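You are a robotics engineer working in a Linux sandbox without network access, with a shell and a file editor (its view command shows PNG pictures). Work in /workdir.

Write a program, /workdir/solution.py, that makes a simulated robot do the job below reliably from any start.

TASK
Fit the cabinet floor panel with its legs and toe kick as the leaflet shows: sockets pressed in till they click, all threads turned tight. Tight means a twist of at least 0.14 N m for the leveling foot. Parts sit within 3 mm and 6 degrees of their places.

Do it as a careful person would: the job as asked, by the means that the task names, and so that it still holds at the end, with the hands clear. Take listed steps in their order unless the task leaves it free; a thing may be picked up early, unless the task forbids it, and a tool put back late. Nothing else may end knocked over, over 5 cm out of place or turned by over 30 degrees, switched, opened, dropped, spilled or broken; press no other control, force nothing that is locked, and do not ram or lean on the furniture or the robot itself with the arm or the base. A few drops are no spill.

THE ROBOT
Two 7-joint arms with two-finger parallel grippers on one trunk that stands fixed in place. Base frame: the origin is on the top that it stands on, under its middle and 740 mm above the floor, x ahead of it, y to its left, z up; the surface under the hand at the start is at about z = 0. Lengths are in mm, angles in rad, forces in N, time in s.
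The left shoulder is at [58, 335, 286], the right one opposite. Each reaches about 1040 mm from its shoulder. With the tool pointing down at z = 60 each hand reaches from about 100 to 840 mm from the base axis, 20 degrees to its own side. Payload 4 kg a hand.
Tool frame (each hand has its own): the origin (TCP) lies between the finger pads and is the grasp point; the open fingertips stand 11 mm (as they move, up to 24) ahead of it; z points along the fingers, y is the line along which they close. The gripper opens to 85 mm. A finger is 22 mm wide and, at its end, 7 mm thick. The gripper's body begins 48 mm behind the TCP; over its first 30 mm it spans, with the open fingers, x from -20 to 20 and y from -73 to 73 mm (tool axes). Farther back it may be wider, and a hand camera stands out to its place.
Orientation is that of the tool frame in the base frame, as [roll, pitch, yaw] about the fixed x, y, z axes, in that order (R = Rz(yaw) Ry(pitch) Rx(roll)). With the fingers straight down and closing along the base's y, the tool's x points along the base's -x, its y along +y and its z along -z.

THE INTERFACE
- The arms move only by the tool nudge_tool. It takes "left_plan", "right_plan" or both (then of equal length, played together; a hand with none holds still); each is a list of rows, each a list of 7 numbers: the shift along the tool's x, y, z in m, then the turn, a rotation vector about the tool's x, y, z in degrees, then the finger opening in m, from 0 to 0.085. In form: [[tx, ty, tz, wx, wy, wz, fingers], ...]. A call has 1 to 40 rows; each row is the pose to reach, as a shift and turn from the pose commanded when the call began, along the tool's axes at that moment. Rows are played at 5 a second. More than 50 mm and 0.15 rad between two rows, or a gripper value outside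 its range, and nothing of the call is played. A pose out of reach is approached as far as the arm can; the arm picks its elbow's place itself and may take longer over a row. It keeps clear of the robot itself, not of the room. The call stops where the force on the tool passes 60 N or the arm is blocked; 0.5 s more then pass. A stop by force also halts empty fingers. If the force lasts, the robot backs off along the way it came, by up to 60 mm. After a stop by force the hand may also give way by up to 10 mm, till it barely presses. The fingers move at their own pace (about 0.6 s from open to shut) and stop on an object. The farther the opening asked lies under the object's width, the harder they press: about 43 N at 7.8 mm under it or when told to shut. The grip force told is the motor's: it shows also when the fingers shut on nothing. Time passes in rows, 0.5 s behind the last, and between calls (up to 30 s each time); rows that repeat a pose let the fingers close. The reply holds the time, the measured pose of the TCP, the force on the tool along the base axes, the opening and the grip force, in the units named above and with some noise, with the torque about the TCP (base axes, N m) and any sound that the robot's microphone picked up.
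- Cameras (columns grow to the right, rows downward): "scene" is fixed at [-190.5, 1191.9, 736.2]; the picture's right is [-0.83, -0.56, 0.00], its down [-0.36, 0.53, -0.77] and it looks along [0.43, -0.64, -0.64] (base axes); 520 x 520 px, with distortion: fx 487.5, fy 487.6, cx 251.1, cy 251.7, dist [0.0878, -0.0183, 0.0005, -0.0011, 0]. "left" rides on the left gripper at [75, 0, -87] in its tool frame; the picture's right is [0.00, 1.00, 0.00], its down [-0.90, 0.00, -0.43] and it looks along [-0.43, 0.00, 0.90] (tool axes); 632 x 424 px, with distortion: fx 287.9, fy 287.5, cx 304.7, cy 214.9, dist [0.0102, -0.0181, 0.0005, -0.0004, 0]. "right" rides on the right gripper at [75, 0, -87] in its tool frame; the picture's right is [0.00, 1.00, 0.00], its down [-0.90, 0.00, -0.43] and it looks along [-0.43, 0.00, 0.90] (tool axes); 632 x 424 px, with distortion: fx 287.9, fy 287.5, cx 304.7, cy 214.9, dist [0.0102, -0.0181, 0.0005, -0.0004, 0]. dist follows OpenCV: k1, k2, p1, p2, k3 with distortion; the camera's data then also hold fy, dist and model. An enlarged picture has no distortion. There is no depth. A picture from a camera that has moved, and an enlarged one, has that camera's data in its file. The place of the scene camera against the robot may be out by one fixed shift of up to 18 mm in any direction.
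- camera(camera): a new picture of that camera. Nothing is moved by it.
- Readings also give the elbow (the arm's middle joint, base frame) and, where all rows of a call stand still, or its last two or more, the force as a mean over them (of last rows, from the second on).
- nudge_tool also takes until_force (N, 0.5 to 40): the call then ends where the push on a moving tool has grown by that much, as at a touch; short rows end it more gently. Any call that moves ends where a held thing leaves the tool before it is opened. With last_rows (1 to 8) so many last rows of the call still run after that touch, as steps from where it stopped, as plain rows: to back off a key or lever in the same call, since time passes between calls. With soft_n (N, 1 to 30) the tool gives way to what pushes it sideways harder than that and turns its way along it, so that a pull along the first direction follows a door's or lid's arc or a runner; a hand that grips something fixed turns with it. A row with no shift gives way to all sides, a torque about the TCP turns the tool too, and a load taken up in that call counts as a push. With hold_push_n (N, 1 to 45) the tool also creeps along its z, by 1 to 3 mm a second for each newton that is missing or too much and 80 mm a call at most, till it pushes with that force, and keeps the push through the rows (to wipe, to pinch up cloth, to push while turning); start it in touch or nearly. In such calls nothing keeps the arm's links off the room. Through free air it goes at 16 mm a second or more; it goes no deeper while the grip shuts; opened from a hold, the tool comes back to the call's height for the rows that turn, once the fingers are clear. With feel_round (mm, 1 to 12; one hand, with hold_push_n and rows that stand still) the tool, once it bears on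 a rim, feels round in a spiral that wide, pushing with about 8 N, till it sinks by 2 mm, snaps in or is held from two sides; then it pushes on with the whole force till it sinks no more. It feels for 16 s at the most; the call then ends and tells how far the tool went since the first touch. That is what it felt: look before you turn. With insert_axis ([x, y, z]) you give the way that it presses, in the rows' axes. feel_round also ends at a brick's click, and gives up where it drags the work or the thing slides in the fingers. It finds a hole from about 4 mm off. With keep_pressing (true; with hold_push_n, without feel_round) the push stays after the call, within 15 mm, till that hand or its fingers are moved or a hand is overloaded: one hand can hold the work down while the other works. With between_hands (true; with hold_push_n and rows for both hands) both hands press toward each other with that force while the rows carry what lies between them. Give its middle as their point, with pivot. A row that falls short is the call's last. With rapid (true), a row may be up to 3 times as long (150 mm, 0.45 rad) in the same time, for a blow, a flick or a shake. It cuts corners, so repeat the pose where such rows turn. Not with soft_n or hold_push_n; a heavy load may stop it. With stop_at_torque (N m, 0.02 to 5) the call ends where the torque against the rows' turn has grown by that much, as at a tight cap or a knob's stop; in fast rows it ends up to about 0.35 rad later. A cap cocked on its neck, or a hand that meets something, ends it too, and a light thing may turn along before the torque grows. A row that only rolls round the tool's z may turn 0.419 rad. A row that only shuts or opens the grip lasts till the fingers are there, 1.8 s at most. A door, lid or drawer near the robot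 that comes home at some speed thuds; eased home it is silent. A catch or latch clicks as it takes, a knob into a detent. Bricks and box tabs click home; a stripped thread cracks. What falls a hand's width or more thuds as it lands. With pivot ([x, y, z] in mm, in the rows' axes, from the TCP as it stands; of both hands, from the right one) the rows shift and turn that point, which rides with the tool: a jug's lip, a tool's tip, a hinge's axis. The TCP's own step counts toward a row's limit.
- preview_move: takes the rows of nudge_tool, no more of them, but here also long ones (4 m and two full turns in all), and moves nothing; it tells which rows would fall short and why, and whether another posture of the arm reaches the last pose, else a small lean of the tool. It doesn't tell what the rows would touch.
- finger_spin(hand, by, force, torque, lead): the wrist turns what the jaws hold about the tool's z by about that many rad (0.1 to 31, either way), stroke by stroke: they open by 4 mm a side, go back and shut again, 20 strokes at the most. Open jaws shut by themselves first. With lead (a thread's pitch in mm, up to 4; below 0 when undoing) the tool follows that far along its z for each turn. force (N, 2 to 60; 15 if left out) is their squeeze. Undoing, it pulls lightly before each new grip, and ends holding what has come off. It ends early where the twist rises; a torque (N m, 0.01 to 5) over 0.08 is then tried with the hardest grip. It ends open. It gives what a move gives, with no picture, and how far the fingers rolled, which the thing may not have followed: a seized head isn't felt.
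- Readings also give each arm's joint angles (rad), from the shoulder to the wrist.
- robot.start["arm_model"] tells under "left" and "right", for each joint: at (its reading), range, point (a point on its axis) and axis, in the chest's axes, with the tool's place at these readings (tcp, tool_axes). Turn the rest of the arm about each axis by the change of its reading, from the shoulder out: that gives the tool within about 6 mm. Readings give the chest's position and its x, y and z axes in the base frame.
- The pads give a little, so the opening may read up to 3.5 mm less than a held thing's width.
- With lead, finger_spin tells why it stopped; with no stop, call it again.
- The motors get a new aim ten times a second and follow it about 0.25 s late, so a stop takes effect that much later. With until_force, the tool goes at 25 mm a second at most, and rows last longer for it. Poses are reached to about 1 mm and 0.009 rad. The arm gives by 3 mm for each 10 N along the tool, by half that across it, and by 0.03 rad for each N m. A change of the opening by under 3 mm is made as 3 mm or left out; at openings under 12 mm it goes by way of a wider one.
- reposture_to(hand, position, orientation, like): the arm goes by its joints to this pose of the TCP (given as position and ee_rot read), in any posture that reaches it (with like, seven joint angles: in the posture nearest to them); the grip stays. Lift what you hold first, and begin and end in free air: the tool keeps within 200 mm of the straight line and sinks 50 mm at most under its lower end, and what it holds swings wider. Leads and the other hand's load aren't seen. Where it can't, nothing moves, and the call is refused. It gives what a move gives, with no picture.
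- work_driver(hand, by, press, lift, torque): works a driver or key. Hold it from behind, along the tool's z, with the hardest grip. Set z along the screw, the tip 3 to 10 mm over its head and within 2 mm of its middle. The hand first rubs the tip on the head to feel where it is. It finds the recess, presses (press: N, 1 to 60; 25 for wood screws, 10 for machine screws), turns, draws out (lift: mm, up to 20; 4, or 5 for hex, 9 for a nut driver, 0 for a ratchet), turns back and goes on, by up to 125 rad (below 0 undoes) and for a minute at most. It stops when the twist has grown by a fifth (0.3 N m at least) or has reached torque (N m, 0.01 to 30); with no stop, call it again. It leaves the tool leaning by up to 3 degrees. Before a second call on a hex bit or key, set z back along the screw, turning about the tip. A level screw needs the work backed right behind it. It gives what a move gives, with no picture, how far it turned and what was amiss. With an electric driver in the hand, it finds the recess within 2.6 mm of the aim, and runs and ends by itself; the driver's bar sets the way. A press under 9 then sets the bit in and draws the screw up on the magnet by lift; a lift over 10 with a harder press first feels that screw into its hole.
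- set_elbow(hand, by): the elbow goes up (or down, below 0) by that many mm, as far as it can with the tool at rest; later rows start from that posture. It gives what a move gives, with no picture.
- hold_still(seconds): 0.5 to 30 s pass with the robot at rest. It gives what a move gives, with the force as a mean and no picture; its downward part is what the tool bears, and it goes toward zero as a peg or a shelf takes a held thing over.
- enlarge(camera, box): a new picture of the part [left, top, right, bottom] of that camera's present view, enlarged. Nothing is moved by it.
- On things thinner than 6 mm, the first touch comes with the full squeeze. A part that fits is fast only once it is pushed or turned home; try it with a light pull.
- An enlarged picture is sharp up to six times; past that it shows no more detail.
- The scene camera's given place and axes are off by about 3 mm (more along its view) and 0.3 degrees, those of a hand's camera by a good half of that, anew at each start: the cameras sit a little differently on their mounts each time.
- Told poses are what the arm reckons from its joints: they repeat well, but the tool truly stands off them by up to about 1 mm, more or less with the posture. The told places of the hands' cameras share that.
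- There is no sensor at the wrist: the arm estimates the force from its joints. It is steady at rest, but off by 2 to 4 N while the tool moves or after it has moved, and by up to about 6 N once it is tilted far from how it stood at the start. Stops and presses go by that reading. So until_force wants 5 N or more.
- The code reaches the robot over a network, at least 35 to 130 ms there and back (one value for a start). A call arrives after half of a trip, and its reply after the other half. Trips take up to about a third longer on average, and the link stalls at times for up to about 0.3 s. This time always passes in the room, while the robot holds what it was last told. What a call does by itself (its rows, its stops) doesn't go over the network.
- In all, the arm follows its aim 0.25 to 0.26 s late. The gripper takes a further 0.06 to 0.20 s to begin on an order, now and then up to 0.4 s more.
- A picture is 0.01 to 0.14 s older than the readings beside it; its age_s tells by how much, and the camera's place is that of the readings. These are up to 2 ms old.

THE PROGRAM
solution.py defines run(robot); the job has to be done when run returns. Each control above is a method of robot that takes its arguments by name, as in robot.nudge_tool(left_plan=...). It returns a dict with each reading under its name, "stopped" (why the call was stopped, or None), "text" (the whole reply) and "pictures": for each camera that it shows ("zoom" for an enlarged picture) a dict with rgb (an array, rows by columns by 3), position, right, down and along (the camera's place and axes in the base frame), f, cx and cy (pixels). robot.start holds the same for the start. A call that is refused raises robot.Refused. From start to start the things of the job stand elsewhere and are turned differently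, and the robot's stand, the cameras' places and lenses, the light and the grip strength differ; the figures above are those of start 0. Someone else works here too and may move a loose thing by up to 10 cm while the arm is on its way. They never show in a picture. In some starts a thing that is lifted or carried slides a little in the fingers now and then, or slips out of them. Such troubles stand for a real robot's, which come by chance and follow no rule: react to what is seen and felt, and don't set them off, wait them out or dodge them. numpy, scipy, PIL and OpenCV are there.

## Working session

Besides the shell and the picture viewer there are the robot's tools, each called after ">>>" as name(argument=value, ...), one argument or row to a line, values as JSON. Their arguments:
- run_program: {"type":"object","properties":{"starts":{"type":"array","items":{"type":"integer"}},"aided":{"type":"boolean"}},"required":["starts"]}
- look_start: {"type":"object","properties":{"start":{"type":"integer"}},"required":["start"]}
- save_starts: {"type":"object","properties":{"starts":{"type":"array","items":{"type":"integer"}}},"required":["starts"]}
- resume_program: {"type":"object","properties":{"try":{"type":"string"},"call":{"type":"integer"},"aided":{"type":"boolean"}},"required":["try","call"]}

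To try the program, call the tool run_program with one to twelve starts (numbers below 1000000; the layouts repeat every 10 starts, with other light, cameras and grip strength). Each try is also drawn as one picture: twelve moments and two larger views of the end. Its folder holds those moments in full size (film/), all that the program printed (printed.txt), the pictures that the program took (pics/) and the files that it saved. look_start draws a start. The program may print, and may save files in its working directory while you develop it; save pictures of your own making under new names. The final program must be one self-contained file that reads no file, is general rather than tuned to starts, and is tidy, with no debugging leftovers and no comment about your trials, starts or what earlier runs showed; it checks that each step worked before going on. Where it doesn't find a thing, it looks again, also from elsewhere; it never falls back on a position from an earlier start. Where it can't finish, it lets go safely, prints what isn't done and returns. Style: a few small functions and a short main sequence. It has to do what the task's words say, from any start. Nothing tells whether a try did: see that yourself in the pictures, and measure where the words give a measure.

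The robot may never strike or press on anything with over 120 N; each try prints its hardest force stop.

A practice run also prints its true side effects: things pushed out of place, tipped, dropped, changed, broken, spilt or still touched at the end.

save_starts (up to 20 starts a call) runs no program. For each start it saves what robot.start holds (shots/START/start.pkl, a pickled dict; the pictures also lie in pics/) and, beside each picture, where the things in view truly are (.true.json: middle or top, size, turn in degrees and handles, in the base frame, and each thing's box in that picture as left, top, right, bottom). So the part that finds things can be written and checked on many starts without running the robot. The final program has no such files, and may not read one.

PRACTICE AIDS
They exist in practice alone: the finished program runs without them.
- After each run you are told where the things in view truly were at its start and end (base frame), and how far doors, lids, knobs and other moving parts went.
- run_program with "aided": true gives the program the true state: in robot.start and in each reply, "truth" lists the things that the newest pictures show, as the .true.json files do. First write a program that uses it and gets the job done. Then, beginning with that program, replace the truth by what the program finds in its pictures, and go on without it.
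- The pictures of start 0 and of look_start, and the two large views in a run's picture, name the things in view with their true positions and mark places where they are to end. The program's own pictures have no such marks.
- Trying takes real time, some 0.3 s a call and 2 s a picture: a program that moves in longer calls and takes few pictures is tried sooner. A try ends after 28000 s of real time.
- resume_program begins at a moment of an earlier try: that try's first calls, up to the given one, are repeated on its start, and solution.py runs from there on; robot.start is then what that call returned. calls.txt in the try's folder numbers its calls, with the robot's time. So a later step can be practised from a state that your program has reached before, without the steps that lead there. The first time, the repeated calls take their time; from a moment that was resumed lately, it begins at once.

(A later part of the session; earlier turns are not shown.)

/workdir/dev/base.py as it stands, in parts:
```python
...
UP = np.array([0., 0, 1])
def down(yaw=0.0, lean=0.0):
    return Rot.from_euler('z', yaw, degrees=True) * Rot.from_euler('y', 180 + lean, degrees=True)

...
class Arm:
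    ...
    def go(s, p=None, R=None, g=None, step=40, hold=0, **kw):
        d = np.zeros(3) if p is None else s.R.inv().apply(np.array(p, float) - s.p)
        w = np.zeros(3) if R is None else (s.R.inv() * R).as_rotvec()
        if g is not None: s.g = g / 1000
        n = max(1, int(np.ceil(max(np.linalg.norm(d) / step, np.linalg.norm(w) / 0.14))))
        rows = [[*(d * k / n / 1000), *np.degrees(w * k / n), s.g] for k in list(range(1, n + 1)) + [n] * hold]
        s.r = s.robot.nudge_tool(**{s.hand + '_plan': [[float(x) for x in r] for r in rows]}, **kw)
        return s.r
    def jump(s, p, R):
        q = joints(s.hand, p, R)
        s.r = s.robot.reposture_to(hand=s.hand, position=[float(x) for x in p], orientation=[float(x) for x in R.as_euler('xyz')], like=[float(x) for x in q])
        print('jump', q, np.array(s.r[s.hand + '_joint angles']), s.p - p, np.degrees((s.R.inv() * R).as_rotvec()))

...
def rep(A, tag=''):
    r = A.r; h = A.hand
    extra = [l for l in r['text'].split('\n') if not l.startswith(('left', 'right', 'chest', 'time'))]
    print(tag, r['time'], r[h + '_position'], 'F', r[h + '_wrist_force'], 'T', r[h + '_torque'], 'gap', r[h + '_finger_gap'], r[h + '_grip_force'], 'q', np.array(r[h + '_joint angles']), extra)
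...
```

>>> resume_program(
  try="runs/011_start3",
  call=191,
  aided=true,
)

```text
start 3: the program ran to its end; ended at 774 s after 254 calls; force stops 0; side effects: plinth foot3 is still touched; picture: runs/012_start3/film.png
truly, at the start (base frame, mm): cabinet floor panel middle [364.0, -22.0, 10.0], turned -89.0 degrees; cabinet leg middle [453.0, -227.0, 47.0], turned 119.0 degrees; cabinet leg middle [371.0, -223.0, 47.0], turned -89.0 degrees; cabinet leg middle [541.0, -335.0, 47.0], turned -61.0 degrees; toe kick middle [350.0, 199.0, 52.0], turned 0.0 degrees; leg socket middle [280.0, 283.0, 21.0], turned 103.0 degrees; leg socket middle [387.0, 312.0, 21.0], turned -177.0 degrees; leveling foot middle [268.0, -271.0, 16.0], turned -94.0 degrees; leg socket middle [168.0, 335.0, 21.0], turned -147.0 degrees; leveling foot middle [314.0, -348.0, 16.0], turned 84.0 degrees; leg socket middle [572.0, 312.0, 21.0], turned -94.0 degrees; leveling foot middle [390.0, -349.0, 16.0], turned -103.0 degrees; leaflet middle [604.0, -30.0, 133.0], turned -90.0 degrees; bumper tin middle [425.0, 485.0, 10.0], turned -90.0 degrees; wax carton middle [357.0, 485.0, 9.0], turned -88.0 degrees; pin carton middle [290.0, 485.0, 10.0], turned -94.0 degrees
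truly, at the end (base frame, mm): cabinet floor panel middle [363.0, -21.0, 10.0], turned -89.0 degrees; cabinet leg middle [300.0, -127.0, 72.0], turned -44.0 degrees; cabinet leg middle [296.0, 82.0, 72.0], turned -89.0 degrees; cabinet leg middle [541.0, -335.0, 47.0], turned -61.0 degrees; cabinet leg middle [202.0, -213.0, 47.0], turned -81.0 degrees; toe kick middle [350.0, 199.0, 52.0], turned 0.0 degrees; leg socket middle [300.0, -127.0, 29.0], turned 103.0 degrees; leveling foot middle [156.0, 10.0, 16.0], turned -127.0 degrees; leg socket middle [295.0, 83.0, 29.0], turned -177.0 degrees; leveling foot middle [268.0, -271.0, 16.0], turned -94.0 degrees; leg socket middle [168.0, 335.0, 21.0], turned -147.0 degrees; leveling foot middle [314.0, -348.0, 16.0], turned 84.0 degrees; leg socket middle [572.0, 312.0, 21.0], turned -94.0 degrees; leveling foot middle [300.0, -127.0, 115.0], turned 91.0 degrees; leaflet middle [604.0, -30.0, 133.0], turned -90.0 degrees; wall tile middle [295.0, -483.0, 5.0], turned -88.0 degrees
2 60 [2.0, 1.372, -0.388, 1.95, -0.083, 138.353] [0.0, 1.585, 1.032, 1.279, 0.081, 0.968]
20 12 [20.0, -0.883, -2.875, 20.067, -0.079, 137.883] [0.0, 1.376, 0.912, 0.974, 0.089, 0.925]
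35 36 [35.0, -3.269, -4.458, 34.617, -0.019, 138.192] [0.0, 1.466, 1.24, 0.836, 0.086, 0.919]
[[  2.    -0.2    0.4    3.2   -0.01 138.6 ]
 [ 35.    -3.2   -5.    34.7    0.05 138.  ]
 [  2.     3.2    2.3    0.3    0.03 138.  ]
 [ 35.    -4.    -1.9   34.8    0.03 137.7 ]
 [  2.     2.7    1.5    2.8   -0.12 137.7 ]
 [ 35.    -0.8   -4.1   33.3   -0.03 137.6 ]
 [  2.     3.2   -0.3    2.7    0.05 137.6 ]
 [ 20.    -0.4   -2.8   19.7   -0.09 137.3 ]
 [  2.     0.2   -1.8   -0.2   -0.17 137.5 ]
 [  2.     0.3   -0.6    2.3   -0.08 138.6 ]
 [ 35.    -3.2   -2.7   35.     0.06 137.9 ]
 [  2.     3.3    1.2    0.7   -0.08 138.1 ]
 [ 35.    -4.3   -1.7   35.5    0.05 137.6 ]
 [  2.     1.8    0.     3.    -0.14 137.6 ]
 [ 35.    -1.4   -3.9   33.    -0.03 137.3 ]
 [  2.     1.8   -1.1    0.6    0.03 137.3 ]
 [ 20.    -1.3   -4.1   20.8   -0.16 137.5 ]
 [  2.     1.     0.9    1.6    0.   137.4 ]
 [  2.    -1.8   -0.3    1.8   -0.08 139.3 ]
 [ 35.    -6.1   -6.4   34.9   -0.02 139.  ]
 [  2.     4.1    0.4    2.2   -0.16 139.1 ]
 [ 35.    -3.6   -4.8   35.4    0.04 139.  ]
 [  2.     3.3   -2.2    4.2    0.02 139.1 ]
 [ 35.    -1.    -3.7   34.9   -0.13 138.4 ]
 [  2.     2.7    0.1    1.3    0.04 138.7 ]
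 [ 20.     1.7   -3.5   20.7   -0.08 138.7 ]
 [  2.     3.    -1.5    0.7   -0.1  138.6 ]]
    cabinet leg [300.0, -127.0, 72.0] -44.0 0 [25.0, 118.0]
    leg socket [300.0, -127.0, 29.0] 103.0 0 [8.0, 49.0]
    leveling foot [300.0, -127.0, 115.0] 91.0 0 [99.0, 132.0]
```

```bash
cd /workdir && d=$(ls -d runs/* | tail -1); cut -c1-460 $d/printed.txt
```

```text
2 60 [2.0, 1.372, -0.388, 1.95, -0.083, 138.353] [0.0, 1.585, 1.032, 1.279, 0.081, 0.968]
20 12 [20.0, -0.883, -2.875, 20.067, -0.079, 137.883] [0.0, 1.376, 0.912, 0.974, 0.089, 0.925]
35 36 [35.0, -3.269, -4.458, 34.617, -0.019, 138.192] [0.0, 1.466, 1.24, 0.836, 0.086, 0.919]
[[  2.    -0.2    0.4    3.2   -0.01 138.6 ]
 [ 35.    -3.2   -5.    34.7    0.05 138.  ]
 [  2.     3.2    2.3    0.3    0.03 138.  ]
 [ 35.    -4.    -1.9   34.8    0.03 137.7 ]
 [  2.     2.7    1.5    2.8   -0.12 137.7 ]
 [ 35.    -0.8   -4.1   33.3   -0.03 137.6 ]
 [  2.     3.2   -0.3    2.7    0.05 137.6 ]
 [ 20.    -0.4   -2.8   19.7   -0.09 137.3 ]
 [  2.     0.2   -1.8   -0.2   -0.17 137.5 ]
 [  2.     0.3   -0.6    2.3   -0.08 138.6 ]
 [ 35.    -3.2   -2.7   35.     0.06 137.9 ]
 [  2.     3.3    1.2    0.7   -0.08 138.1 ]
 [ 35.    -4.3   -1.7   35.5    0.05 137.6 ]
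 [  2.     1.8    0.     3.    -0.14 137.6 ]
 [ 35.    -1.4   -3.9   33.    -0.03 137.3 ]
 [  2.     1.8   -1.1    0.6    0.03 137.3 ]
 [ 20.    -1.3   -4.1   20.8   -0.16 137.5 ]
 [  2.     1.     0.9    1.6    0.   137.4 ]
 [  2.    -1.8   -0.3    1.8   -0.08 139.3 ]
 [ 35.    -6.1   -6.4   34.9   -0.02 139.  ]
 [  2.     4.1    0.4    2.2   -0.16 139.1 ]
 [ 35.    -3.6   -4.8   35.4    0.04 139.  ]
 [  2.     3.3   -2.2    4.2    0.02 139.1 ]
 [ 35.    -1.    -3.7   34.9   -0.13 138.4 ]
 [  2.     2.7    0.1    1.3    0.04 138.7 ]
 [ 20.     1.7   -3.5   20.7   -0.08 138.7 ]
 [  2.     3.    -1.5    0.7   -0.1  138.6 ]]
    cabinet leg [300.0, -127.0, 72.0] -44.0 0 [25.0, 118.0]
    leg socket [300.0, -127.0, 29.0] 103.0 0 [8.0, 49.0]
    leveling foot [300.0, -127.0, 115.0] 91.0 0 [99.0, 132.0]
```

```bash
cd /workdir; cat dev/base.py > solution.py; cat >> solution.py <<'EOF'

def twist(A, deg, n, hold=0, **kw):
    rows = [[0, 0, 0, 0, 0, deg * k / n, A.g] for k in list(range(1, n + 1)) + [n] * hold]
    A.r = A.robot.nudge_tool(**{A.hand + '_plan': rows}, **kw)
def run(robot):
    A = Arm(robot, 'right'); L = Arm(robot, 'left')
    A.g = 0.035
    h = np.array([300.4, -127.6, 0])
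    def tr():
        r = robot.camera(camera='right')
        o = {t['name']: t for t in r['truth'] if np.linalg.norm(np.array(t['centre'][:2]) - h[:2]) < 20}
        if 'cabinet leg' not in o:
            r = robot.camera(camera='left')
            o.update({t['name']: t for t in r['truth'] if np.linalg.norm(np.array(t['centre'][:2]) - h[:2]) < 20})
        f, l = o['leveling foot'], o['cabinet leg']
        print('     foot', f['foot_top_z'], f['yaw'], 'leg', l['yaw'], 'rel', (f['yaw'] - l['yaw']) % 360, 'LT', r['left_torque'], r['left_wrist_force'])
    twist(A, 0, 6, hold_push_n=2)
    A.go(g=62)
    A.go(h + 139 * UP, down(155), g=62)
    L.go(L.p + 130 * UP)
    R = down(125, 80)
    L.jump(h + 170 * UP - 130 * R.apply(UP), R)
    L.go(h + 75 * UP - 60 * R.apply(UP), R, g=55); rep(L)
    robot.camera(camera='left')
    L.go(h + 75 * UP - 6 * R.apply(UP), R, until_force=8); rep(L)
    L.go(g=15); rep(L)
    robot.camera(camera='scene')
    A.go(g=30); rep(A)
    tr()
    for i in range(14):
        twist(A, 6, 3, hold=0); rep(A, 'turn')
        tr()
EOF
```

```text
(no output)
```

>>> resume_program(
  try="runs/011_start3",
  call=191,
  aided=true,
)

```text
start 3: the program crashed; ended at 335 s after 5 calls; force stops 0; side effects: none; picture: runs/013_start3/film.png
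truly, at the start (base frame, mm): cabinet floor panel middle [364.0, -22.0, 10.0], turned -89.0 degrees; cabinet leg middle [453.0, -227.0, 47.0], turned 119.0 degrees; cabinet leg middle [371.0, -223.0, 47.0], turned -89.0 degrees; cabinet leg middle [541.0, -335.0, 47.0], turned -61.0 degrees; toe kick middle [350.0, 199.0, 52.0], turned 0.0 degrees; leg socket middle [280.0, 283.0, 21.0], turned 103.0 degrees; leg socket middle [387.0, 312.0, 21.0], turned -177.0 degrees; leveling foot middle [268.0, -271.0, 16.0], turned -94.0 degrees; leg socket middle [168.0, 335.0, 21.0], turned -147.0 degrees; leveling foot middle [314.0, -348.0, 16.0], turned 84.0 degrees; leg socket middle [572.0, 312.0, 21.0], turned -94.0 degrees; leveling foot middle [390.0, -349.0, 16.0], turned -103.0 degrees; leaflet middle [604.0, -30.0, 133.0], turned -90.0 degrees; bumper tin middle [425.0, 485.0, 10.0], turned -90.0 degrees; wax carton middle [357.0, 485.0, 9.0], turned -88.0 degrees; pin carton middle [290.0, 485.0, 10.0], turned -94.0 degrees
truly, at the end (base frame, mm): cabinet floor panel middle [363.0, -21.0, 10.0], turned -89.0 degrees; cabinet leg middle [300.0, -128.0, 72.0], turned -47.0 degrees; cabinet leg middle [296.0, 82.0, 72.0], turned -89.0 degrees; cabinet leg middle [541.0, -335.0, 47.0], turned -61.0 degrees; cabinet leg middle [202.0, -213.0, 47.0], turned -81.0 degrees; toe kick middle [350.0, 199.0, 52.0], turned 0.0 degrees; leg socket middle [300.0, -128.0, 29.0], turned 104.0 degrees; leveling foot middle [156.0, 10.0, 16.0], turned -127.0 degrees; leg socket middle [295.0, 82.0, 29.0], turned -177.0 degrees; leveling foot middle [268.0, -271.0, 16.0], turned -94.0 degrees; leg socket middle [168.0, 335.0, 21.0], turned -147.0 degrees; leveling foot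 middle [314.0, -348.0, 16.0], turned 84.0 degrees; leg socket middle [572.0, 312.0, 21.0], turned -94.0 degrees; leveling foot middle [300.0, -128.0, 115.0], turned 88.0 degrees; leaflet middle [604.0, -30.0, 133.0], turned -90.0 degrees; wall tile middle [295.0, -483.0, 5.0], turned -88.0 degrees
Traceback (most recent call last):
  File "solution.py", line 84, in run
    L.jump(h + 170 * UP - 130 * R.apply(UP), R)
    ~~~~~~^^^^^^^^^^^^^^^^^^^^^^^^^^^^^^^^^^^^^
  File "solution.py", line 36, in jump
    s.r = s.robot.reposture_to(hand=s.hand, position=[float(x) for x in p], orientation=[float(x) for x in R.as_euler('xyz')], like=[float(x) for x in q])
          ~~~~~~~~~~~~~~~~~~~~^^^^^^^^^^^^^^^^^^^^^^^^^^^^^^^^^^^^^^^^^^^^^^^^^^^^^^^^^^^^^^^^^^^^^^^^^^^^^^^^^^^^^^^^^^^^^^^^^^^^^^^^^^^^^^^^^^^^^^^^^^^^
Refused: it found no way there; nothing moved
```

```bash
cd /workdir && d=$(ls -d runs/* | tail -1); cut -c1-460 $d/printed.txt
```

```text
Traceback (most recent call last):
  File "solution.py", line 84, in run
    L.jump(h + 170 * UP - 130 * R.apply(UP), R)
    ~~~~~~^^^^^^^^^^^^^^^^^^^^^^^^^^^^^^^^^^^^^
  File "solution.py", line 36, in jump
    s.r = s.robot.reposture_to(hand=s.hand, position=[float(x) for x in p], orientation=[float(x) for x in R.as_euler('xyz')], like=[float(x) for x in q])
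          ~~~~~~~~~~~~~~~~~~~~^^^^^^^^^^^^^^^^^^^^^^^^^^^^^^^^^^^^^^^^^^^^^^^^^^^^^^^^^^^^^^^^^^^^^^^^^^^^^^^^^^^^^^^^^^^^^^^^^^^^^^^^^^^^^^^^^^^^^^^^^^^^
Refused: it found no way there; nothing moved
```

```bash
cd /workdir; python3 - <<'EOF'
s=open('solution.py').read()
a=s.index("    A.go(g=62)\n"); b=s.index("    for i in range(14)")
s=s[:a]+'''    A.go(g=62)
    A.go(h + 139 * UP, down(155), g=62)
    A.go(g=30)
    A.go(h + 260 * UP)
    h = np.array([420, -180, 160])
    A.go(h + 139 * UP, down(145)); rep(A)
    L.go(L.p + 130 * UP)
    R = down(122, 80)
    L.jump(h + 75 * UP - 60 * R.apply(UP), R)
    L.go(g=55)
    robot.camera(camera='left')
    L.go(h + 75 * UP - 6 * R.apply(UP), R, until_force=8); rep(L)
    L.go(g=15); rep(L)
    robot.camera(camera='scene')
    tr()
'''+s[b:]
open('solution.py','w').write(s)
EOF
```

```text
(no output)
```

>>> resume_program(
  try="runs/011_start3",
  call=191,
  aided=true,
)

```text
start 3: the program crashed; ended at 351 s after 14 calls; force stops 0; side effects: plinth leg0 is still touched; plinth foot3 is still touched; picture: runs/014_start3/film.png
truly, at the start (base frame, mm): cabinet floor panel middle [364.0, -22.0, 10.0], turned -89.0 degrees; cabinet leg middle [453.0, -227.0, 47.0], turned 119.0 degrees; cabinet leg middle [371.0, -223.0, 47.0], turned -89.0 degrees; cabinet leg middle [541.0, -335.0, 47.0], turned -61.0 degrees; toe kick middle [350.0, 199.0, 52.0], turned 0.0 degrees; leg socket middle [280.0, 283.0, 21.0], turned 103.0 degrees; leg socket middle [387.0, 312.0, 21.0], turned -177.0 degrees; leveling foot middle [268.0, -271.0, 16.0], turned -94.0 degrees; leg socket middle [168.0, 335.0, 21.0], turned -147.0 degrees; leveling foot middle [314.0, -348.0, 16.0], turned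 84.0 degrees; leg socket middle [572.0, 312.0, 21.0], turned -94.0 degrees; leveling foot middle [390.0, -349.0, 16.0], turned -103.0 degrees; leaflet middle [604.0, -30.0, 133.0], turned -90.0 degrees; bumper tin middle [425.0, 485.0, 10.0], turned -90.0 degrees; wax carton middle [357.0, 485.0, 9.0], turned -88.0 degrees; pin carton middle [290.0, 485.0, 10.0], turned -94.0 degrees
truly, at the end (base frame, mm): cabinet floor panel middle [363.0, -21.0, 10.0], turned -89.0 degrees; cabinet leg middle [420.0, -180.0, 230.0], turned -56.0 degrees; cabinet leg middle [296.0, 82.0, 72.0], turned -89.0 degrees; cabinet leg middle [541.0, -335.0, 47.0], turned -61.0 degrees; cabinet leg middle [202.0, -213.0, 47.0], turned -81.0 degrees; toe kick middle [350.0, 199.0, 52.0], turned 0.0 degrees; leg socket middle [300.0, -128.0, 29.0], turned 104.0 degrees; leveling foot middle [156.0, 10.0, 16.0], turned -127.0 degrees; leveling foot middle [268.0, -271.0, 16.0], turned -94.0 degrees; leg socket middle [168.0, 335.0, 21.0], turned -147.0 degrees; leveling foot middle [314.0, -348.0, 16.0], turned 84.0 degrees; leg socket middle [572.0, 312.0, 21.0], turned -94.0 degrees; leveling foot middle [420.0, -179.0, 274.0], turned 78.0 degrees; leaflet middle [604.0, -30.0, 133.0], turned -90.0 degrees; wall tile middle [455.0, -483.0, 5.0], turned -89.0 degrees; wall tile middle [375.0, -483.0, 5.0], turned -88.0 degrees
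 337.7 [420.1, -180.0, 298.2] F [-0.3, 0.4, -2.3] T [-0.3, -0.05, -0.16] gap 49.9 41.8 q [ 0.6   0.22  0.26  1.65 -0.05  1.29 -0.94] []
jump [ 0.88  0.68  0.    2.47 -3.01  1.4  -3.14] [ 0.78  0.69 -0.13  2.47 -3.02  1.4  -3.05] [-0.29 -0.01 -0.52] [ 0.05 -0.1  -0.12]
 350.0 [417.4, -174.7, 235.7] F [-1.4, 1.3, -1.9] T [-0.34, -0.04, 0.38] gap 54.9 0.0 q [ 0.7   0.75 -0.27  2.3  -3.05  1.27 -2.96] []
 351.2 [415.9, -175.4, 235.6] F [-2.9, 0.1, -1.1] T [-0.28, -0.02, 0.26] gap 31.6 42.0 q [ 0.7   0.75 -0.27  2.3  -3.05  1.27 -2.96] []
Traceback (most recent call last):
  File "solution.py", line 94, in run
    tr()
    ~~^^
  File "solution.py", line 78, in tr
    print('     foot', f['foot_top_z'], f['yaw'], 'leg', l['yaw'], 'rel', (f['yaw'] - l['yaw']) % 360, 'LT', r['left_torque'], r['left_wrist_force'])
                                                                                                             ~^^^^^^^^^^^^^^^
KeyError: 'left_torque'
```

```bash
cd /workdir && d=$(ls -d runs/* | tail -1); cut -c1-460 $d/printed.txt
```

```text
 337.7 [420.1, -180.0, 298.2] F [-0.3, 0.4, -2.3] T [-0.3, -0.05, -0.16] gap 49.9 41.8 q [ 0.6   0.22  0.26  1.65 -0.05  1.29 -0.94] []
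jump [ 0.88  0.68  0.    2.47 -3.01  1.4  -3.14] [ 0.78  0.69 -0.13  2.47 -3.02  1.4  -3.05] [-0.29 -0.01 -0.52] [ 0.05 -0.1  -0.12]
 350.0 [417.4, -174.7, 235.7] F [-1.4, 1.3, -1.9] T [-0.34, -0.04, 0.38] gap 54.9 0.0 q [ 0.7   0.75 -0.27  2.3  -3.05  1.27 -2.96] []
 351.2 [415.9, -175.4, 235.6] F [-2.9, 0.1, -1.1] T [-0.28, -0.02, 0.26] gap 31.6 42.0 q [ 0.7   0.75 -0.27  2.3  -3.05  1.27 -2.96] []
Traceback (most recent call last):
  File "solution.py", line 94, in run
    tr()
    ~~^^
  File "solution.py", line 78, in tr
    print('     foot', f['foot_top_z'], f['yaw'], 'leg', l['yaw'], 'rel', (f['yaw'] - l['yaw']) % 360, 'LT', r['left_torque'], r['left_wrist_force'])
                                                                                                             ~^^^^^^^^^^^^^^^
KeyError: 'left_torque'
```

```bash
cd /workdir; sed -i "s/r\['left_torque'\], r\['left_wrist_force'\]/A.r['left_torque'], A.r['left_wrist_force']/; s/range(14)/range(18)/" solution.py
```

```text
(no output)
```

>>> resume_program(
  try="runs/011_start3",
  call=191,
  aided=true,
)

```text
start 3: the program ran to its end; ended at 374 s after 50 calls; force stops 0; side effects: plinth leg0 is still touched; plinth foot3 is still touched; picture: runs/015_start3/film.png
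truly, at the start (base frame, mm): cabinet floor panel middle [364.0, -22.0, 10.0], turned -89.0 degrees; cabinet leg middle [453.0, -227.0, 47.0], turned 119.0 degrees; cabinet leg middle [371.0, -223.0, 47.0], turned -89.0 degrees; cabinet leg middle [541.0, -335.0, 47.0], turned -61.0 degrees; toe kick middle [350.0, 199.0, 52.0], turned 0.0 degrees; leg socket middle [280.0, 283.0, 21.0], turned 103.0 degrees; leg socket middle [387.0, 312.0, 21.0], turned -177.0 degrees; leveling foot middle [268.0, -271.0, 16.0], turned -94.0 degrees; leg socket middle [168.0, 335.0, 21.0], turned -147.0 degrees; leveling foot middle [314.0, -348.0, 16.0], turned 84.0 degrees; leg socket middle [572.0, 312.0, 21.0], turned -94.0 degrees; leveling foot middle [390.0, -349.0, 16.0], turned -103.0 degrees; leaflet middle [604.0, -30.0, 133.0], turned -90.0 degrees; bumper tin middle [425.0, 485.0, 10.0], turned -90.0 degrees; wax carton middle [357.0, 485.0, 9.0], turned -88.0 degrees; pin carton middle [290.0, 485.0, 10.0], turned -94.0 degrees
truly, at the end (base frame, mm): cabinet floor panel middle [363.0, -21.0, 10.0], turned -89.0 degrees; cabinet leg middle [420.0, -178.0, 231.0], turned -163.0 degrees; cabinet leg middle [296.0, 82.0, 72.0], turned -89.0 degrees; cabinet leg middle [541.0, -335.0, 47.0], turned -61.0 degrees; cabinet leg middle [202.0, -213.0, 47.0], turned -81.0 degrees; toe kick middle [350.0, 199.0, 52.0], turned 0.0 degrees; leg socket middle [300.0, -128.0, 29.0], turned 104.0 degrees; leveling foot middle [156.0, 10.0, 16.0], turned -127.0 degrees; leg socket middle [295.0, 82.0, 29.0], turned -177.0 degrees; leveling foot middle [268.0, -271.0, 16.0], turned -94.0 degrees; leg socket middle [168.0, 335.0, 21.0], turned -147.0 degrees; leveling foot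 middle [314.0, -348.0, 16.0], turned 84.0 degrees; leg socket middle [572.0, 312.0, 21.0], turned -94.0 degrees; leveling foot middle [420.0, -178.0, 274.0], turned -29.0 degrees; leaflet middle [604.0, -30.0, 133.0], turned -90.0 degrees; wall tile middle [455.0, -483.0, 5.0], turned -89.0 degrees
 [2.1, 0.3, -2.9] T [0.15, -0.27, 0.66] gap 49.9 42.2 q [ 0.68  0.21  0.36  1.66 -0.07  1.28 -1.74] []
     foot [257.0, 291.0] 32.0 leg -103.0 rel 135.0 LT [-0.12, 0.23, -0.4] [-3.4, 1.1, -0.2]
turn 362.4 [420.1, -178.9, 298.0] F [2.9, 1.5, 0.0] T [0.13, -0.2, 0.52] gap 49.9 41.3 q [ 0.7   0.21  0.37  1.67 -0.07  1.27 -1.85] []
     foot [257.0, 291.0] 26.0 leg -109.0 rel 135.0 LT [-0.26, 0.2, -0.43] [-2.5, 1.3, -1.7]
turn 363.6 [420.1, -179.1, 298.4] F [3.0, -0.2, -0.3] T [0.05, -0.14, 0.64] gap 49.9 41.4 q [ 0.71  0.21  0.38  1.67 -0.07  1.27 -1.95] []
     foot [257.0, 291.0] 20.0 leg -115.0 rel 135.0 LT [-0.25, 0.31, -0.57] [-2.9, 2.4, -1.0]
turn 364.8 [420.2, -179.0, 298.2] F [1.4, -0.5, -2.0] T [0.14, -0.38, 1.01] gap 49.9 41.8 q [ 0.72  0.21  0.4   1.67 -0.07  1.27 -2.04] []
     foot [257.0, 291.0] 15.0 leg -120.0 rel 135.0 LT [-0.39, 0.28, -0.73] [-3.0, 1.3, -1.4]
turn 366.1 [419.8, -178.7, 298.1] F [1.9, 0.9, -1.8] T [0.12, -0.55, 0.5] gap 49.9 41.8 q [ 0.73  0.21  0.41  1.66 -0.08  1.28 -2.14] []
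     foot [258.0, 291.0] 8.0 leg -126.0 rel 134.0 LT [-0.49, 0.36, -0.55] [-2.7, 1.0, -1.7]
turn 367.3 [420.1, -178.5, 298.1] F [3.6, -0.3, -0.7] T [0.18, -0.15, 0.43] gap 49.9 41.7 q [ 0.74  0.21  0.43  1.66 -0.09  1.28 -2.25] []
     foot [258.0, 290.0] 2.0 leg -133.0 rel 135.0 LT [-0.57, 0.17, -0.29] [-3.2, 1.0, -3.0]
turn 368.5 [420.2, -178.9, 297.9] F [1.7, -1.7, 0.5] T [0.2, -0.36, 0.57] gap 49.9 41.8 q [ 0.75  0.21  0.44  1.66 -0.09  1.28 -2.34] []
     foot [258.0, 290.0] -4.0 leg -138.0 rel 134.0 LT [-0.44, 0.31, -0.55] [-2.2, 1.9, -2.6]
turn 369.8 [419.8, -178.5, 298.1] F [0.0, -0.4, -0.2] T [0.13, -0.44, 0.77] gap 49.9 42.2 q [ 0.76  0.22  0.45  1.66 -0.09  1.29 -2.46] []
     foot [258.0, 290.0] -10.0 leg -145.0 rel 135.0 LT [-0.52, 0.18, -0.5] [-3.5, 1.7, -2.8]
turn 371.0 [419.8, -178.9, 298.2] F [2.0, 0.6, 0.4] T [0.32, 0.04, 0.6] gap 49.9 41.5 q [ 0.77  0.22  0.47  1.66 -0.1   1.29 -2.55] []
     foot [258.0, 290.0] -16.0 leg -151.0 rel 135.0 LT [-0.63, 0.09, -0.38] [-3.2, 0.9, -2.5]
turn 372.2 [419.6, -178.8, 298.1] F [0.6, 0.5, 1.3] T [0.13, -0.04, 0.53] gap 49.9 41.5 q [ 0.82  0.22  0.53  1.66 -0.11  1.29 -2.65] []
     foot [258.0, 290.0] -22.0 leg -157.0 rel 135.0 LT [-0.48, 0.0, -0.32] [-2.7, 1.1, -3.0]
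turn 373.6 [419.7, -178.8, 298.2] F [0.0, -0.9, 0.3] T [0.14, 0.02, 0.79] gap 49.9 41.4 q [ 0.83  0.22  0.55  1.66 -0.12  1.29 -2.75] []
     foot [258.0, 290.0] -29.0 leg -163.0 rel 134.0 LT [-0.55, -0.02, -0.73] [-1.2, 2.3, -3.3]
```

```bash
cd /workdir && d=$(ls -d runs/* | tail -1); cut -c1-460 $d/printed.txt
```

```text
 337.7 [420.1, -180.0, 298.2] F [-0.3, 0.4, -2.3] T [-0.3, -0.05, -0.16] gap 49.9 41.8 q [ 0.6   0.22  0.26  1.65 -0.05  1.29 -0.94] []
jump [ 0.88  0.68  0.    2.47 -3.01  1.4  -3.14] [ 0.78  0.69 -0.13  2.47 -3.02  1.4  -3.05] [-0.29 -0.01 -0.52] [ 0.05 -0.1  -0.12]
 350.0 [417.4, -174.7, 235.7] F [-1.4, 1.3, -1.9] T [-0.34, -0.04, 0.38] gap 54.9 0.0 q [ 0.7   0.75 -0.27  2.3  -3.05  1.27 -2.96] []
 351.2 [415.9, -175.4, 235.6] F [-2.9, 0.1, -1.1] T [-0.28, -0.02, 0.26] gap 31.6 42.0 q [ 0.7   0.75 -0.27  2.3  -3.05  1.27 -2.96] []
     foot [258.0, 291.0] 78.0 leg -56.0 rel 134.0 LT [-0.14, 0.18, 0.27] [0.0, 1.1, 0.2]
turn 352.5 [420.2, -178.5, 298.0] F [1.5, 0.9, -0.5] T [-0.01, -0.3, 0.64] gap 49.9 41.5 q [ 0.61  0.21  0.26  1.65 -0.06  1.28 -1.02] []
     foot [258.0, 290.0] 74.0 leg -61.0 rel 135.0 LT [-0.29, 0.02, -0.53] [-1.9, 1.2, -0.7]
turn 353.7 [420.4, -178.9, 298.3] F [2.9, 1.6, -1.4] T [0.14, -0.11, 0.41] gap 49.9 41.8 q [ 0.62  0.21  0.28  1.65 -0.06  1.28 -1.12] []
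     foot [258.0, 291.0] 68.0 leg -67.0 rel 135.0 LT [-0.42, 0.01, -0.04] [-3.9, -0.1, -0.9]
turn 355.0 [420.3, -179.1, 298.5] F [4.8, 0.6, -2.6] T [0.26, 0.05, 0.75] gap 49.9 42.1 q [ 0.63  0.21  0.29  1.66 -0.06  1.28 -1.22] []
     foot [258.0, 291.0] 62.0 leg -73.0 rel 135.0 LT [-0.29, 0.04, -0.45] [-4.5, 1.2, -0.5]
turn 356.2 [420.3, -178.6, 298.1] F [1.7, 1.5, 0.4] T [0.04, -0.15, 0.73] gap 49.9 42.3 q [ 0.64  0.21  0.3   1.66 -0.06  1.28 -1.33] []
     foot [257.0, 291.0] 56.0 leg -79.0 rel 135.0 LT [-0.41, -0.07, -0.56] [-3.2, 1.3, -2.3]
turn 357.4 [420.0, -178.7, 298.3] F [3.3, 0.9, -1.7] T [0.07, -0.3, 0.58] gap 49.9 41.9 q [ 0.65  0.21  0.32  1.66 -0.06  1.28 -1.44] []
     foot [257.0, 291.0] 50.0 leg -85.0 rel 135.0 LT [-0.34, -0.06, -0.32] [-4.6, 1.5, -2.3]
turn 358.7 [420.0, -178.9, 298.5] F [1.4, 0.1, -2.7] T [0.23, -0.43, 0.63] gap 49.9 41.9 q [ 0.66  0.21  0.33  1.66 -0.07  1.28 -1.54] []
     foot [257.0, 291.0] 44.0 leg -91.0 rel 135.0 LT [-0.34, 0.09, -0.1] [-4.5, 1.6, -1.7]
turn 359.9 [420.5, -179.0, 298.4] F [2.3, -1.8, -1.7] T [0.28, -0.3, 0.87] gap 49.9 41.5 q [ 0.67  0.21  0.34  1.66 -0.07  1.28 -1.63] []
     foot [258.0, 291.0] 39.0 leg -96.0 rel 135.0 LT [-0.15, 0.19, -0.34] [-4.3, 1.8, -0.3]
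turn 361.1 [420.0, -178.7, 298.1] F [2.1, 0.3, -2.9] T [0.15, -0.27, 0.66] gap 49.9 42.2 q [ 0.68  0.21  0.36  1.66 -0.07  1.28 -1.74] []
     foot [257.0, 291.0] 32.0 leg -103.0 rel 135.0 LT [-0.12, 0.23, -0.4] [-3.4, 1.1, -0.2]
turn 362.4 [420.1, -178.9, 298.0] F [2.9, 1.5, 0.0] T [0.13, -0.2, 0.52] gap 49.9 41.3 q [ 0.7   0.21  0.37  1.67 -0.07  1.27 -1.85] []
     foot [257.0, 291.0] 26.0 leg -109.0 rel 135.0 LT [-0.26, 0.2, -0.43] [-2.5, 1.3, -1.7]
turn 363.6 [420.1, -179.1, 298.4] F [3.0, -0.2, -0.3] T [0.05, -0.14, 0.64] gap 49.9 41.4 q [ 0.71  0.21  0.38  1.67 -0.07  1.27 -1.95] []
     foot [257.0, 291.0] 20.0 leg -115.0 rel 135.0 LT [-0.25, 0.31, -0.57] [-2.9, 2.4, -1.0]
turn 364.8 [420.2, -179.0, 298.2] F [1.4, -0.5, -2.0] T [0.14, -0.38, 1.01] gap 49.9 41.8 q [ 0.72  0.21  0.4   1.67 -0.07  1.27 -2.04] []
     foot [257.0, 291.0] 15.0 leg -120.0 rel 135.0 LT [-0.39, 0.28, -0.73] [-3.0, 1.3, -1.4]
turn 366.1 [419.8, -178.7, 298.1] F [1.9, 0.9, -1.8] T [0.12, -0.55, 0.5] gap 49.9 41.8 q [ 0.73  0.21  0.41  1.66 -0.08  1.28 -2.14] []
     foot [258.0, 291.0] 8.0 leg -126.0 rel 134.0 LT [-0.49, 0.36, -0.55] [-2.7, 1.0, -1.7]
turn 367.3 [420.1, -178.5, 298.1] F [3.6, -0.3, -0.7] T [0.18, -0.15, 0.43] gap 49.9 41.7 q [ 0.74  0.21  0.43  1.66 -0.09  1.28 -2.25] []
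     foot [258.0, 290.0] 2.0 leg -133.0 rel 135.0 LT [-0.57, 0.17, -0.29] [-3.2, 1.0, -3.0]
turn 368.5 [420.2, -178.9, 297.9] F [1.7, -1.7, 0.5] T [0.2, -0.36, 0.57] gap 49.9 41.8 q [ 0.75  0.21  0.44  1.66 -0.09  1.28 -2.34] []
     foot [258.0, 290.0] -4.0 leg -138.0 rel 134.0 LT [-0.44, 0.31, -0.55] [-2.2, 1.9, -2.6]
turn 369.8 [419.8, -178.5, 298.1] F [0.0, -0.4, -0.2] T [0.13, -0.44, 0.77] gap 49.9 42.2 q [ 0.76  0.22  0.45  1.66 -0.09  1.29 -2.46] []
     foot [258.0, 290.0] -10.0 leg -145.0 rel 135.0 LT [-0.52, 0.18, -0.5] [-3.5, 1.7, -2.8]
turn 371.0 [419.8, -178.9, 298.2] F [2.0, 0.6, 0.4] T [0.32, 0.04, 0.6] gap 49.9 41.5 q [ 0.77  0.22  0.47  1.66 -0.1   1.29 -2.55] []
     foot [258.0, 290.0] -16.0 leg -151.0 rel 135.0 LT [-0.63, 0.09, -0.38] [-3.2, 0.9, -2.5]
turn 372.2 [419.6, -178.8, 298.1] F [0.6, 0.5, 1.3] T [0.13, -0.04, 0.53] gap 49.9 41.5 q [ 0.82  0.22  0.53  1.66 -0.11  1.29 -2.65] []
     foot [258.0, 290.0] -22.0 leg -157.0 rel 135.0 LT [-0.48, 0.0, -0.32] [-2.7, 1.1, -3.0]
turn 373.6 [419.7, -178.8, 298.2] F [0.0, -0.9, 0.3] T [0.14, 0.02, 0.79] gap 49.9 41.4 q [ 0.83  0.22  0.55  1.66 -0.12  1.29 -2.75] []
     foot [258.0, 290.0] -29.0 leg -163.0 rel 134.0 LT [-0.55, -0.02, -0.73] [-1.2, 2.3, -3.3]
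```

```bash
cd /workdir; cat runs/015_start3/calls.txt | sed -n '200,210p'; cat runs/015_start3/calls.txt | head -16;  cat dev/base.py > solution.py; cat >> solution.py <<'EOF'

def twist(A, deg, n, hold=0, **kw):
    rows = [[0, 0, 0, 0, 0, deg * k / n, A.g] for k in list(range(1, n + 1)) + [n] * hold]
    A.r = A.robot.nudge_tool(**{A.hand + '_plan': rows}, **kw)
def run(robot):
    A = Arm(robot, 'right'); L = Arm(robot, 'left')
    A.g = 0.030
    h = np.array([420, -180, 160])
    def tr():
        r = robot.camera(camera='left')
        o = {t['name']: t for t in r['truth'] if np.linalg.norm(np.array(t['centre'][:2]) - h[:2]) < 20}
        f, l = o['leveling foot'], o['cabinet leg']
        print('     foot', f['foot_top_z'], f['yaw'], 'leg', l['yaw'], 'rel', (f['yaw'] - l['yaw']) % 360)
    out = []
    for c in range(14):
        twist(A, -60, 6); rep(A, 'undo')
        if c < 3: tr()
        row = []
        for i in range(12):
            twist(A, 5 + (1 if i == 11 else 0), 2)
            row.append([A.r['right_torque'][2], A.r['left_torque'][2]])
        if c < 3: tr()
        out.append(row)
    out = np.array(out)
    np.set_printoptions(precision=3)
    print(out.mean(0).T); print(out.std(0).T)
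    tr()
EOF
```

```text
200 347.2 s nudge_tool
201 347.3 s camera
202 350.0 s nudge_tool
203 351.2 s nudge_tool
204 351.3 s camera
205 351.3 s camera
206 352.5 s nudge_tool
207 352.6 s camera
208 353.7 s nudge_tool
209 353.8 s camera
210 355.0 s nudge_tool
1 3.9 s reposture_to
2 17.0 s reposture_to
3 18.6 s nudge_tool
4 19.4 s nudge_tool
5 20.5 s nudge_tool
6 22.1 s nudge_tool
7 25.0 s reposture_to
8 26.8 s nudge_tool
9 29.3 s nudge_tool
10 29.4 s camera
11 30.7 s nudge_tool
12 32.1 s nudge_tool
13 33.5 s nudge_tool
14 34.8 s nudge_tool
15 36.2 s nudge_tool
16 37.6 s nudge_tool
```

>>> resume_program(
  try="runs/015_start3",
  call=205,
  aided=true,
)

```text
start 3: the program ran to its end; ended at 541 s after 189 calls; force stops 0; side effects: plinth leg0 is still touched; plinth foot3 is still touched; picture: runs/016_start3/film.png
truly, at the start (base frame, mm): cabinet floor panel middle [364.0, -22.0, 10.0], turned -89.0 degrees; cabinet leg middle [453.0, -227.0, 47.0], turned 119.0 degrees; cabinet leg middle [371.0, -223.0, 47.0], turned -89.0 degrees; cabinet leg middle [541.0, -335.0, 47.0], turned -61.0 degrees; toe kick middle [350.0, 199.0, 52.0], turned 0.0 degrees; leg socket middle [280.0, 283.0, 21.0], turned 103.0 degrees; leg socket middle [387.0, 312.0, 21.0], turned -177.0 degrees; leveling foot middle [268.0, -271.0, 16.0], turned -94.0 degrees; leg socket middle [168.0, 335.0, 21.0], turned -147.0 degrees; leveling foot middle [314.0, -348.0, 16.0], turned 84.0 degrees; leg socket middle [572.0, 312.0, 21.0], turned -94.0 degrees; leveling foot middle [390.0, -349.0, 16.0], turned -103.0 degrees; leaflet middle [604.0, -30.0, 133.0], turned -90.0 degrees; bumper tin middle [425.0, 485.0, 10.0], turned -90.0 degrees; wax carton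 middle [357.0, 485.0, 9.0], turned -88.0 degrees; pin carton middle [290.0, 485.0, 10.0], turned -94.0 degrees
truly, at the end (base frame, mm): cabinet floor panel middle [363.0, -21.0, 10.0], turned -89.0 degrees; cabinet leg middle [420.0, -179.0, 231.0], turned -69.0 degrees; cabinet leg middle [296.0, 82.0, 72.0], turned -89.0 degrees; cabinet leg middle [541.0, -335.0, 47.0], turned -61.0 degrees; cabinet leg middle [202.0, -213.0, 47.0], turned -81.0 degrees; toe kick middle [350.0, 199.0, 52.0], turned 0.0 degrees; leg socket middle [300.0, -128.0, 29.0], turned 104.0 degrees; leveling foot middle [156.0, 10.0, 16.0], turned -127.0 degrees; leveling foot middle [268.0, -271.0, 16.0], turned -94.0 degrees; leg socket middle [168.0, 335.0, 21.0], turned -147.0 degrees; leveling foot middle [314.0, -348.0, 16.0], turned 84.0 degrees; leg socket middle [572.0, 312.0, 21.0], turned -94.0 degrees; leveling foot middle [419.0, -178.0, 274.0], turned 66.0 degrees; leaflet middle [604.0, -30.0, 133.0], turned -90.0 degrees; wall tile middle [455.0, -483.0, 5.0], turned -89.0 degrees; wall tile middle [375.0, -483.0, 5.0], turned -88.0 degrees
  0.1   1.64 -0.02  1.29  0.08] []
     foot [258.0, 291.0] 139.0 leg -56.0 rel 195.0
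     foot [258.0, 291.0] 78.0 leg -57.0 rel 135.0
undo 366.6 [420.5, -178.7, 298.4] F [3.4, 2.5, 0.6] T [-0.29, 0.01, -0.1] gap 49.9 41.8 q [ 0.5   0.21  0.13  1.65 -0.03  1.29  0.05] []
     foot [258.0, 291.0] 137.0 leg -56.0 rel 193.0
     foot [258.0, 291.0] 78.0 leg -57.0 rel 135.0
undo 380.4 [420.4, -178.5, 298.5] F [4.0, 1.1, -0.6] T [0.15, 0.16, 0.02] gap 49.9 42.1 q [ 0.48  0.21  0.11  1.64 -0.02  1.29  0.03] []
     foot [258.0, 291.0] 137.0 leg -56.0 rel 193.0
     foot [258.0, 291.0] 77.0 leg -58.0 rel 135.0
undo 394.1 [420.4, -178.4, 298.3] F [5.3, 1.5, 1.2] T [0.0, 0.34, -0.27] gap 49.9 41.9 q [ 0.51  0.21  0.14  1.65 -0.03  1.29  0.02] []
undo 407.6 [420.2, -178.7, 298.1] F [3.3, 2.7, -0.2] T [-0.06, 0.04, 0.0] gap 49.9 42.2 q [ 0.49  0.21  0.11  1.65 -0.02  1.29 -0.01] []
undo 421.0 [420.1, -178.7, 298.1] F [2.7, 2.4, 1.1] T [-0.12, 0.09, -0.03] gap 49.9 41.4 q [ 0.52  0.21  0.15  1.65 -0.03  1.28 -0.01] []
undo 434.6 [420.3, -178.8, 298.1] F [3.2, 1.3, -0.8] T [0.17, 0.14, -0.14] gap 49.9 41.5 q [ 0.49  0.21  0.12  1.65 -0.03  1.29 -0.04] []
undo 448.0 [420.0, -178.5, 298.2] F [2.8, 1.3, 1.0] T [0.16, 0.19, -0.12] gap 49.9 41.2 q [ 0.47  0.21  0.1   1.65 -0.02  1.29 -0.06] []
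undo 461.5 [420.4, -178.4, 298.3] F [4.8, 0.1, 1.5] T [0.27, 0.55, -0.04] gap 49.9 41.5 q [ 0.5   0.21  0.13  1.64 -0.03  1.29 -0.07] []
undo 475.0 [420.1, -178.6, 298.7] F [3.9, 0.7, -1.5] T [0.08, 0.15, -0.19] gap 49.9 42.3 q [ 0.48  0.21  0.11  1.64 -0.02  1.29 -0.09] []
undo 488.5 [420.0, -178.7, 298.6] F [2.2, 1.9, 0.1] T [0.31, 0.16, -0.11] gap 49.9 41.8 q [ 0.5   0.21  0.14  1.64 -0.03  1.29 -0.1 ] []
undo 501.9 [420.0, -178.5, 298.0] F [1.5, 2.2, 0.8] T [0.14, -0.18, -0.02] gap 49.9 41.9 q [ 0.48  0.21  0.11  1.65 -0.02  1.29 -0.12] []
undo 515.5 [420.4, -178.7, 298.1] F [2.8, 2.9, 0.8] T [0.09, 0.07, -0.26] gap 49.9 41.9 q [ 0.51  0.21  0.14  1.65 -0.03  1.29 -0.13] []
undo 529.0 [420.5, -178.5, 298.2] F [3.4, 3.2, -1.8] T [-0.16, 0.42, -0.23] gap 49.9 41.8 q [ 0.49  0.21  0.12  1.64 -0.02  1.29 -0.15] []
[[-0.062 -0.071 -0.069 -0.064 -0.064 -0.024  0.008  0.04   0.079  0.119  0.125  0.541]
 [ 0.354  0.336  0.343  0.343  0.325  0.36   0.234  0.204  0.165  0.141  0.086 -0.234]]
[[0.091 0.09  0.073 0.138 0.096 0.094 0.091 0.102 0.074 0.071 0.066 0.131]
 [0.153 0.139 0.14  0.155 0.105 0.112 0.118 0.116 0.099 0.104 0.089 0.177]]
     foot [258.0, 291.0] 66.0 leg -69.0 rel 135.0
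```

```bash
cd /workdir && d=$(ls -d runs/* | tail -1); cut -c1-460 $d/printed.txt
```

```text
undo 353.1 [420.4, -179.1, 298.6] F [3.6, 0.3, 1.1] T [0.06, 0.17, 0.12] gap 49.9 42.1 q [ 0.47  0.21  0.1   1.64 -0.02  1.29  0.08] []
     foot [258.0, 291.0] 139.0 leg -56.0 rel 195.0
     foot [258.0, 291.0] 78.0 leg -57.0 rel 135.0
undo 366.6 [420.5, -178.7, 298.4] F [3.4, 2.5, 0.6] T [-0.29, 0.01, -0.1] gap 49.9 41.8 q [ 0.5   0.21  0.13  1.65 -0.03  1.29  0.05] []
     foot [258.0, 291.0] 137.0 leg -56.0 rel 193.0
     foot [258.0, 291.0] 78.0 leg -57.0 rel 135.0
undo 380.4 [420.4, -178.5, 298.5] F [4.0, 1.1, -0.6] T [0.15, 0.16, 0.02] gap 49.9 42.1 q [ 0.48  0.21  0.11  1.64 -0.02  1.29  0.03] []
     foot [258.0, 291.0] 137.0 leg -56.0 rel 193.0
     foot [258.0, 291.0] 77.0 leg -58.0 rel 135.0
undo 394.1 [420.4, -178.4, 298.3] F [5.3, 1.5, 1.2] T [0.0, 0.34, -0.27] gap 49.9 41.9 q [ 0.51  0.21  0.14  1.65 -0.03  1.29  0.02] []
undo 407.6 [420.2, -178.7, 298.1] F [3.3, 2.7, -0.2] T [-0.06, 0.04, 0.0] gap 49.9 42.2 q [ 0.49  0.21  0.11  1.65 -0.02  1.29 -0.01] []
undo 421.0 [420.1, -178.7, 298.1] F [2.7, 2.4, 1.1] T [-0.12, 0.09, -0.03] gap 49.9 41.4 q [ 0.52  0.21  0.15  1.65 -0.03  1.28 -0.01] []
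undo 434.6 [420.3, -178.8, 298.1] F [3.2, 1.3, -0.8] T [0.17, 0.14, -0.14] gap 49.9 41.5 q [ 0.49  0.21  0.12  1.65 -0.03  1.29 -0.04] []
undo 448.0 [420.0, -178.5, 298.2] F [2.8, 1.3, 1.0] T [0.16, 0.19, -0.12] gap 49.9 41.2 q [ 0.47  0.21  0.1   1.65 -0.02  1.29 -0.06] []
undo 461.5 [420.4, -178.4, 298.3] F [4.8, 0.1, 1.5] T [0.27, 0.55, -0.04] gap 49.9 41.5 q [ 0.5   0.21  0.13  1.64 -0.03  1.29 -0.07] []
undo 475.0 [420.1, -178.6, 298.7] F [3.9, 0.7, -1.5] T [0.08, 0.15, -0.19] gap 49.9 42.3 q [ 0.48  0.21  0.11  1.64 -0.02  1.29 -0.09] []
undo 488.5 [420.0, -178.7, 298.6] F [2.2, 1.9, 0.1] T [0.31, 0.16, -0.11] gap 49.9 41.8 q [ 0.5   0.21  0.14  1.64 -0.03  1.29 -0.1 ] []
undo 501.9 [420.0, -178.5, 298.0] F [1.5, 2.2, 0.8] T [0.14, -0.18, -0.02] gap 49.9 41.9 q [ 0.48  0.21  0.11  1.65 -0.02  1.29 -0.12] []
undo 515.5 [420.4, -178.7, 298.1] F [2.8, 2.9, 0.8] T [0.09, 0.07, -0.26] gap 49.9 41.9 q [ 0.51  0.21  0.14  1.65 -0.03  1.29 -0.13] []
undo 529.0 [420.5, -178.5, 298.2] F [3.4, 3.2, -1.8] T [-0.16, 0.42, -0.23] gap 49.9 41.8 q [ 0.49  0.21  0.12  1.64 -0.02  1.29 -0.15] []
[[-0.062 -0.071 -0.069 -0.064 -0.064 -0.024  0.008  0.04   0.079  0.119  0.125  0.541]
 [ 0.354  0.336  0.343  0.343  0.325  0.36   0.234  0.204  0.165  0.141  0.086 -0.234]]
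[[0.091 0.09  0.073 0.138 0.096 0.094 0.091 0.102 0.074 0.071 0.066 0.131]
 [0.153 0.139 0.14  0.155 0.105 0.112 0.118 0.116 0.099 0.104 0.089 0.177]]
     foot [258.0, 291.0] 66.0 leg -69.0 rel 135.0
```

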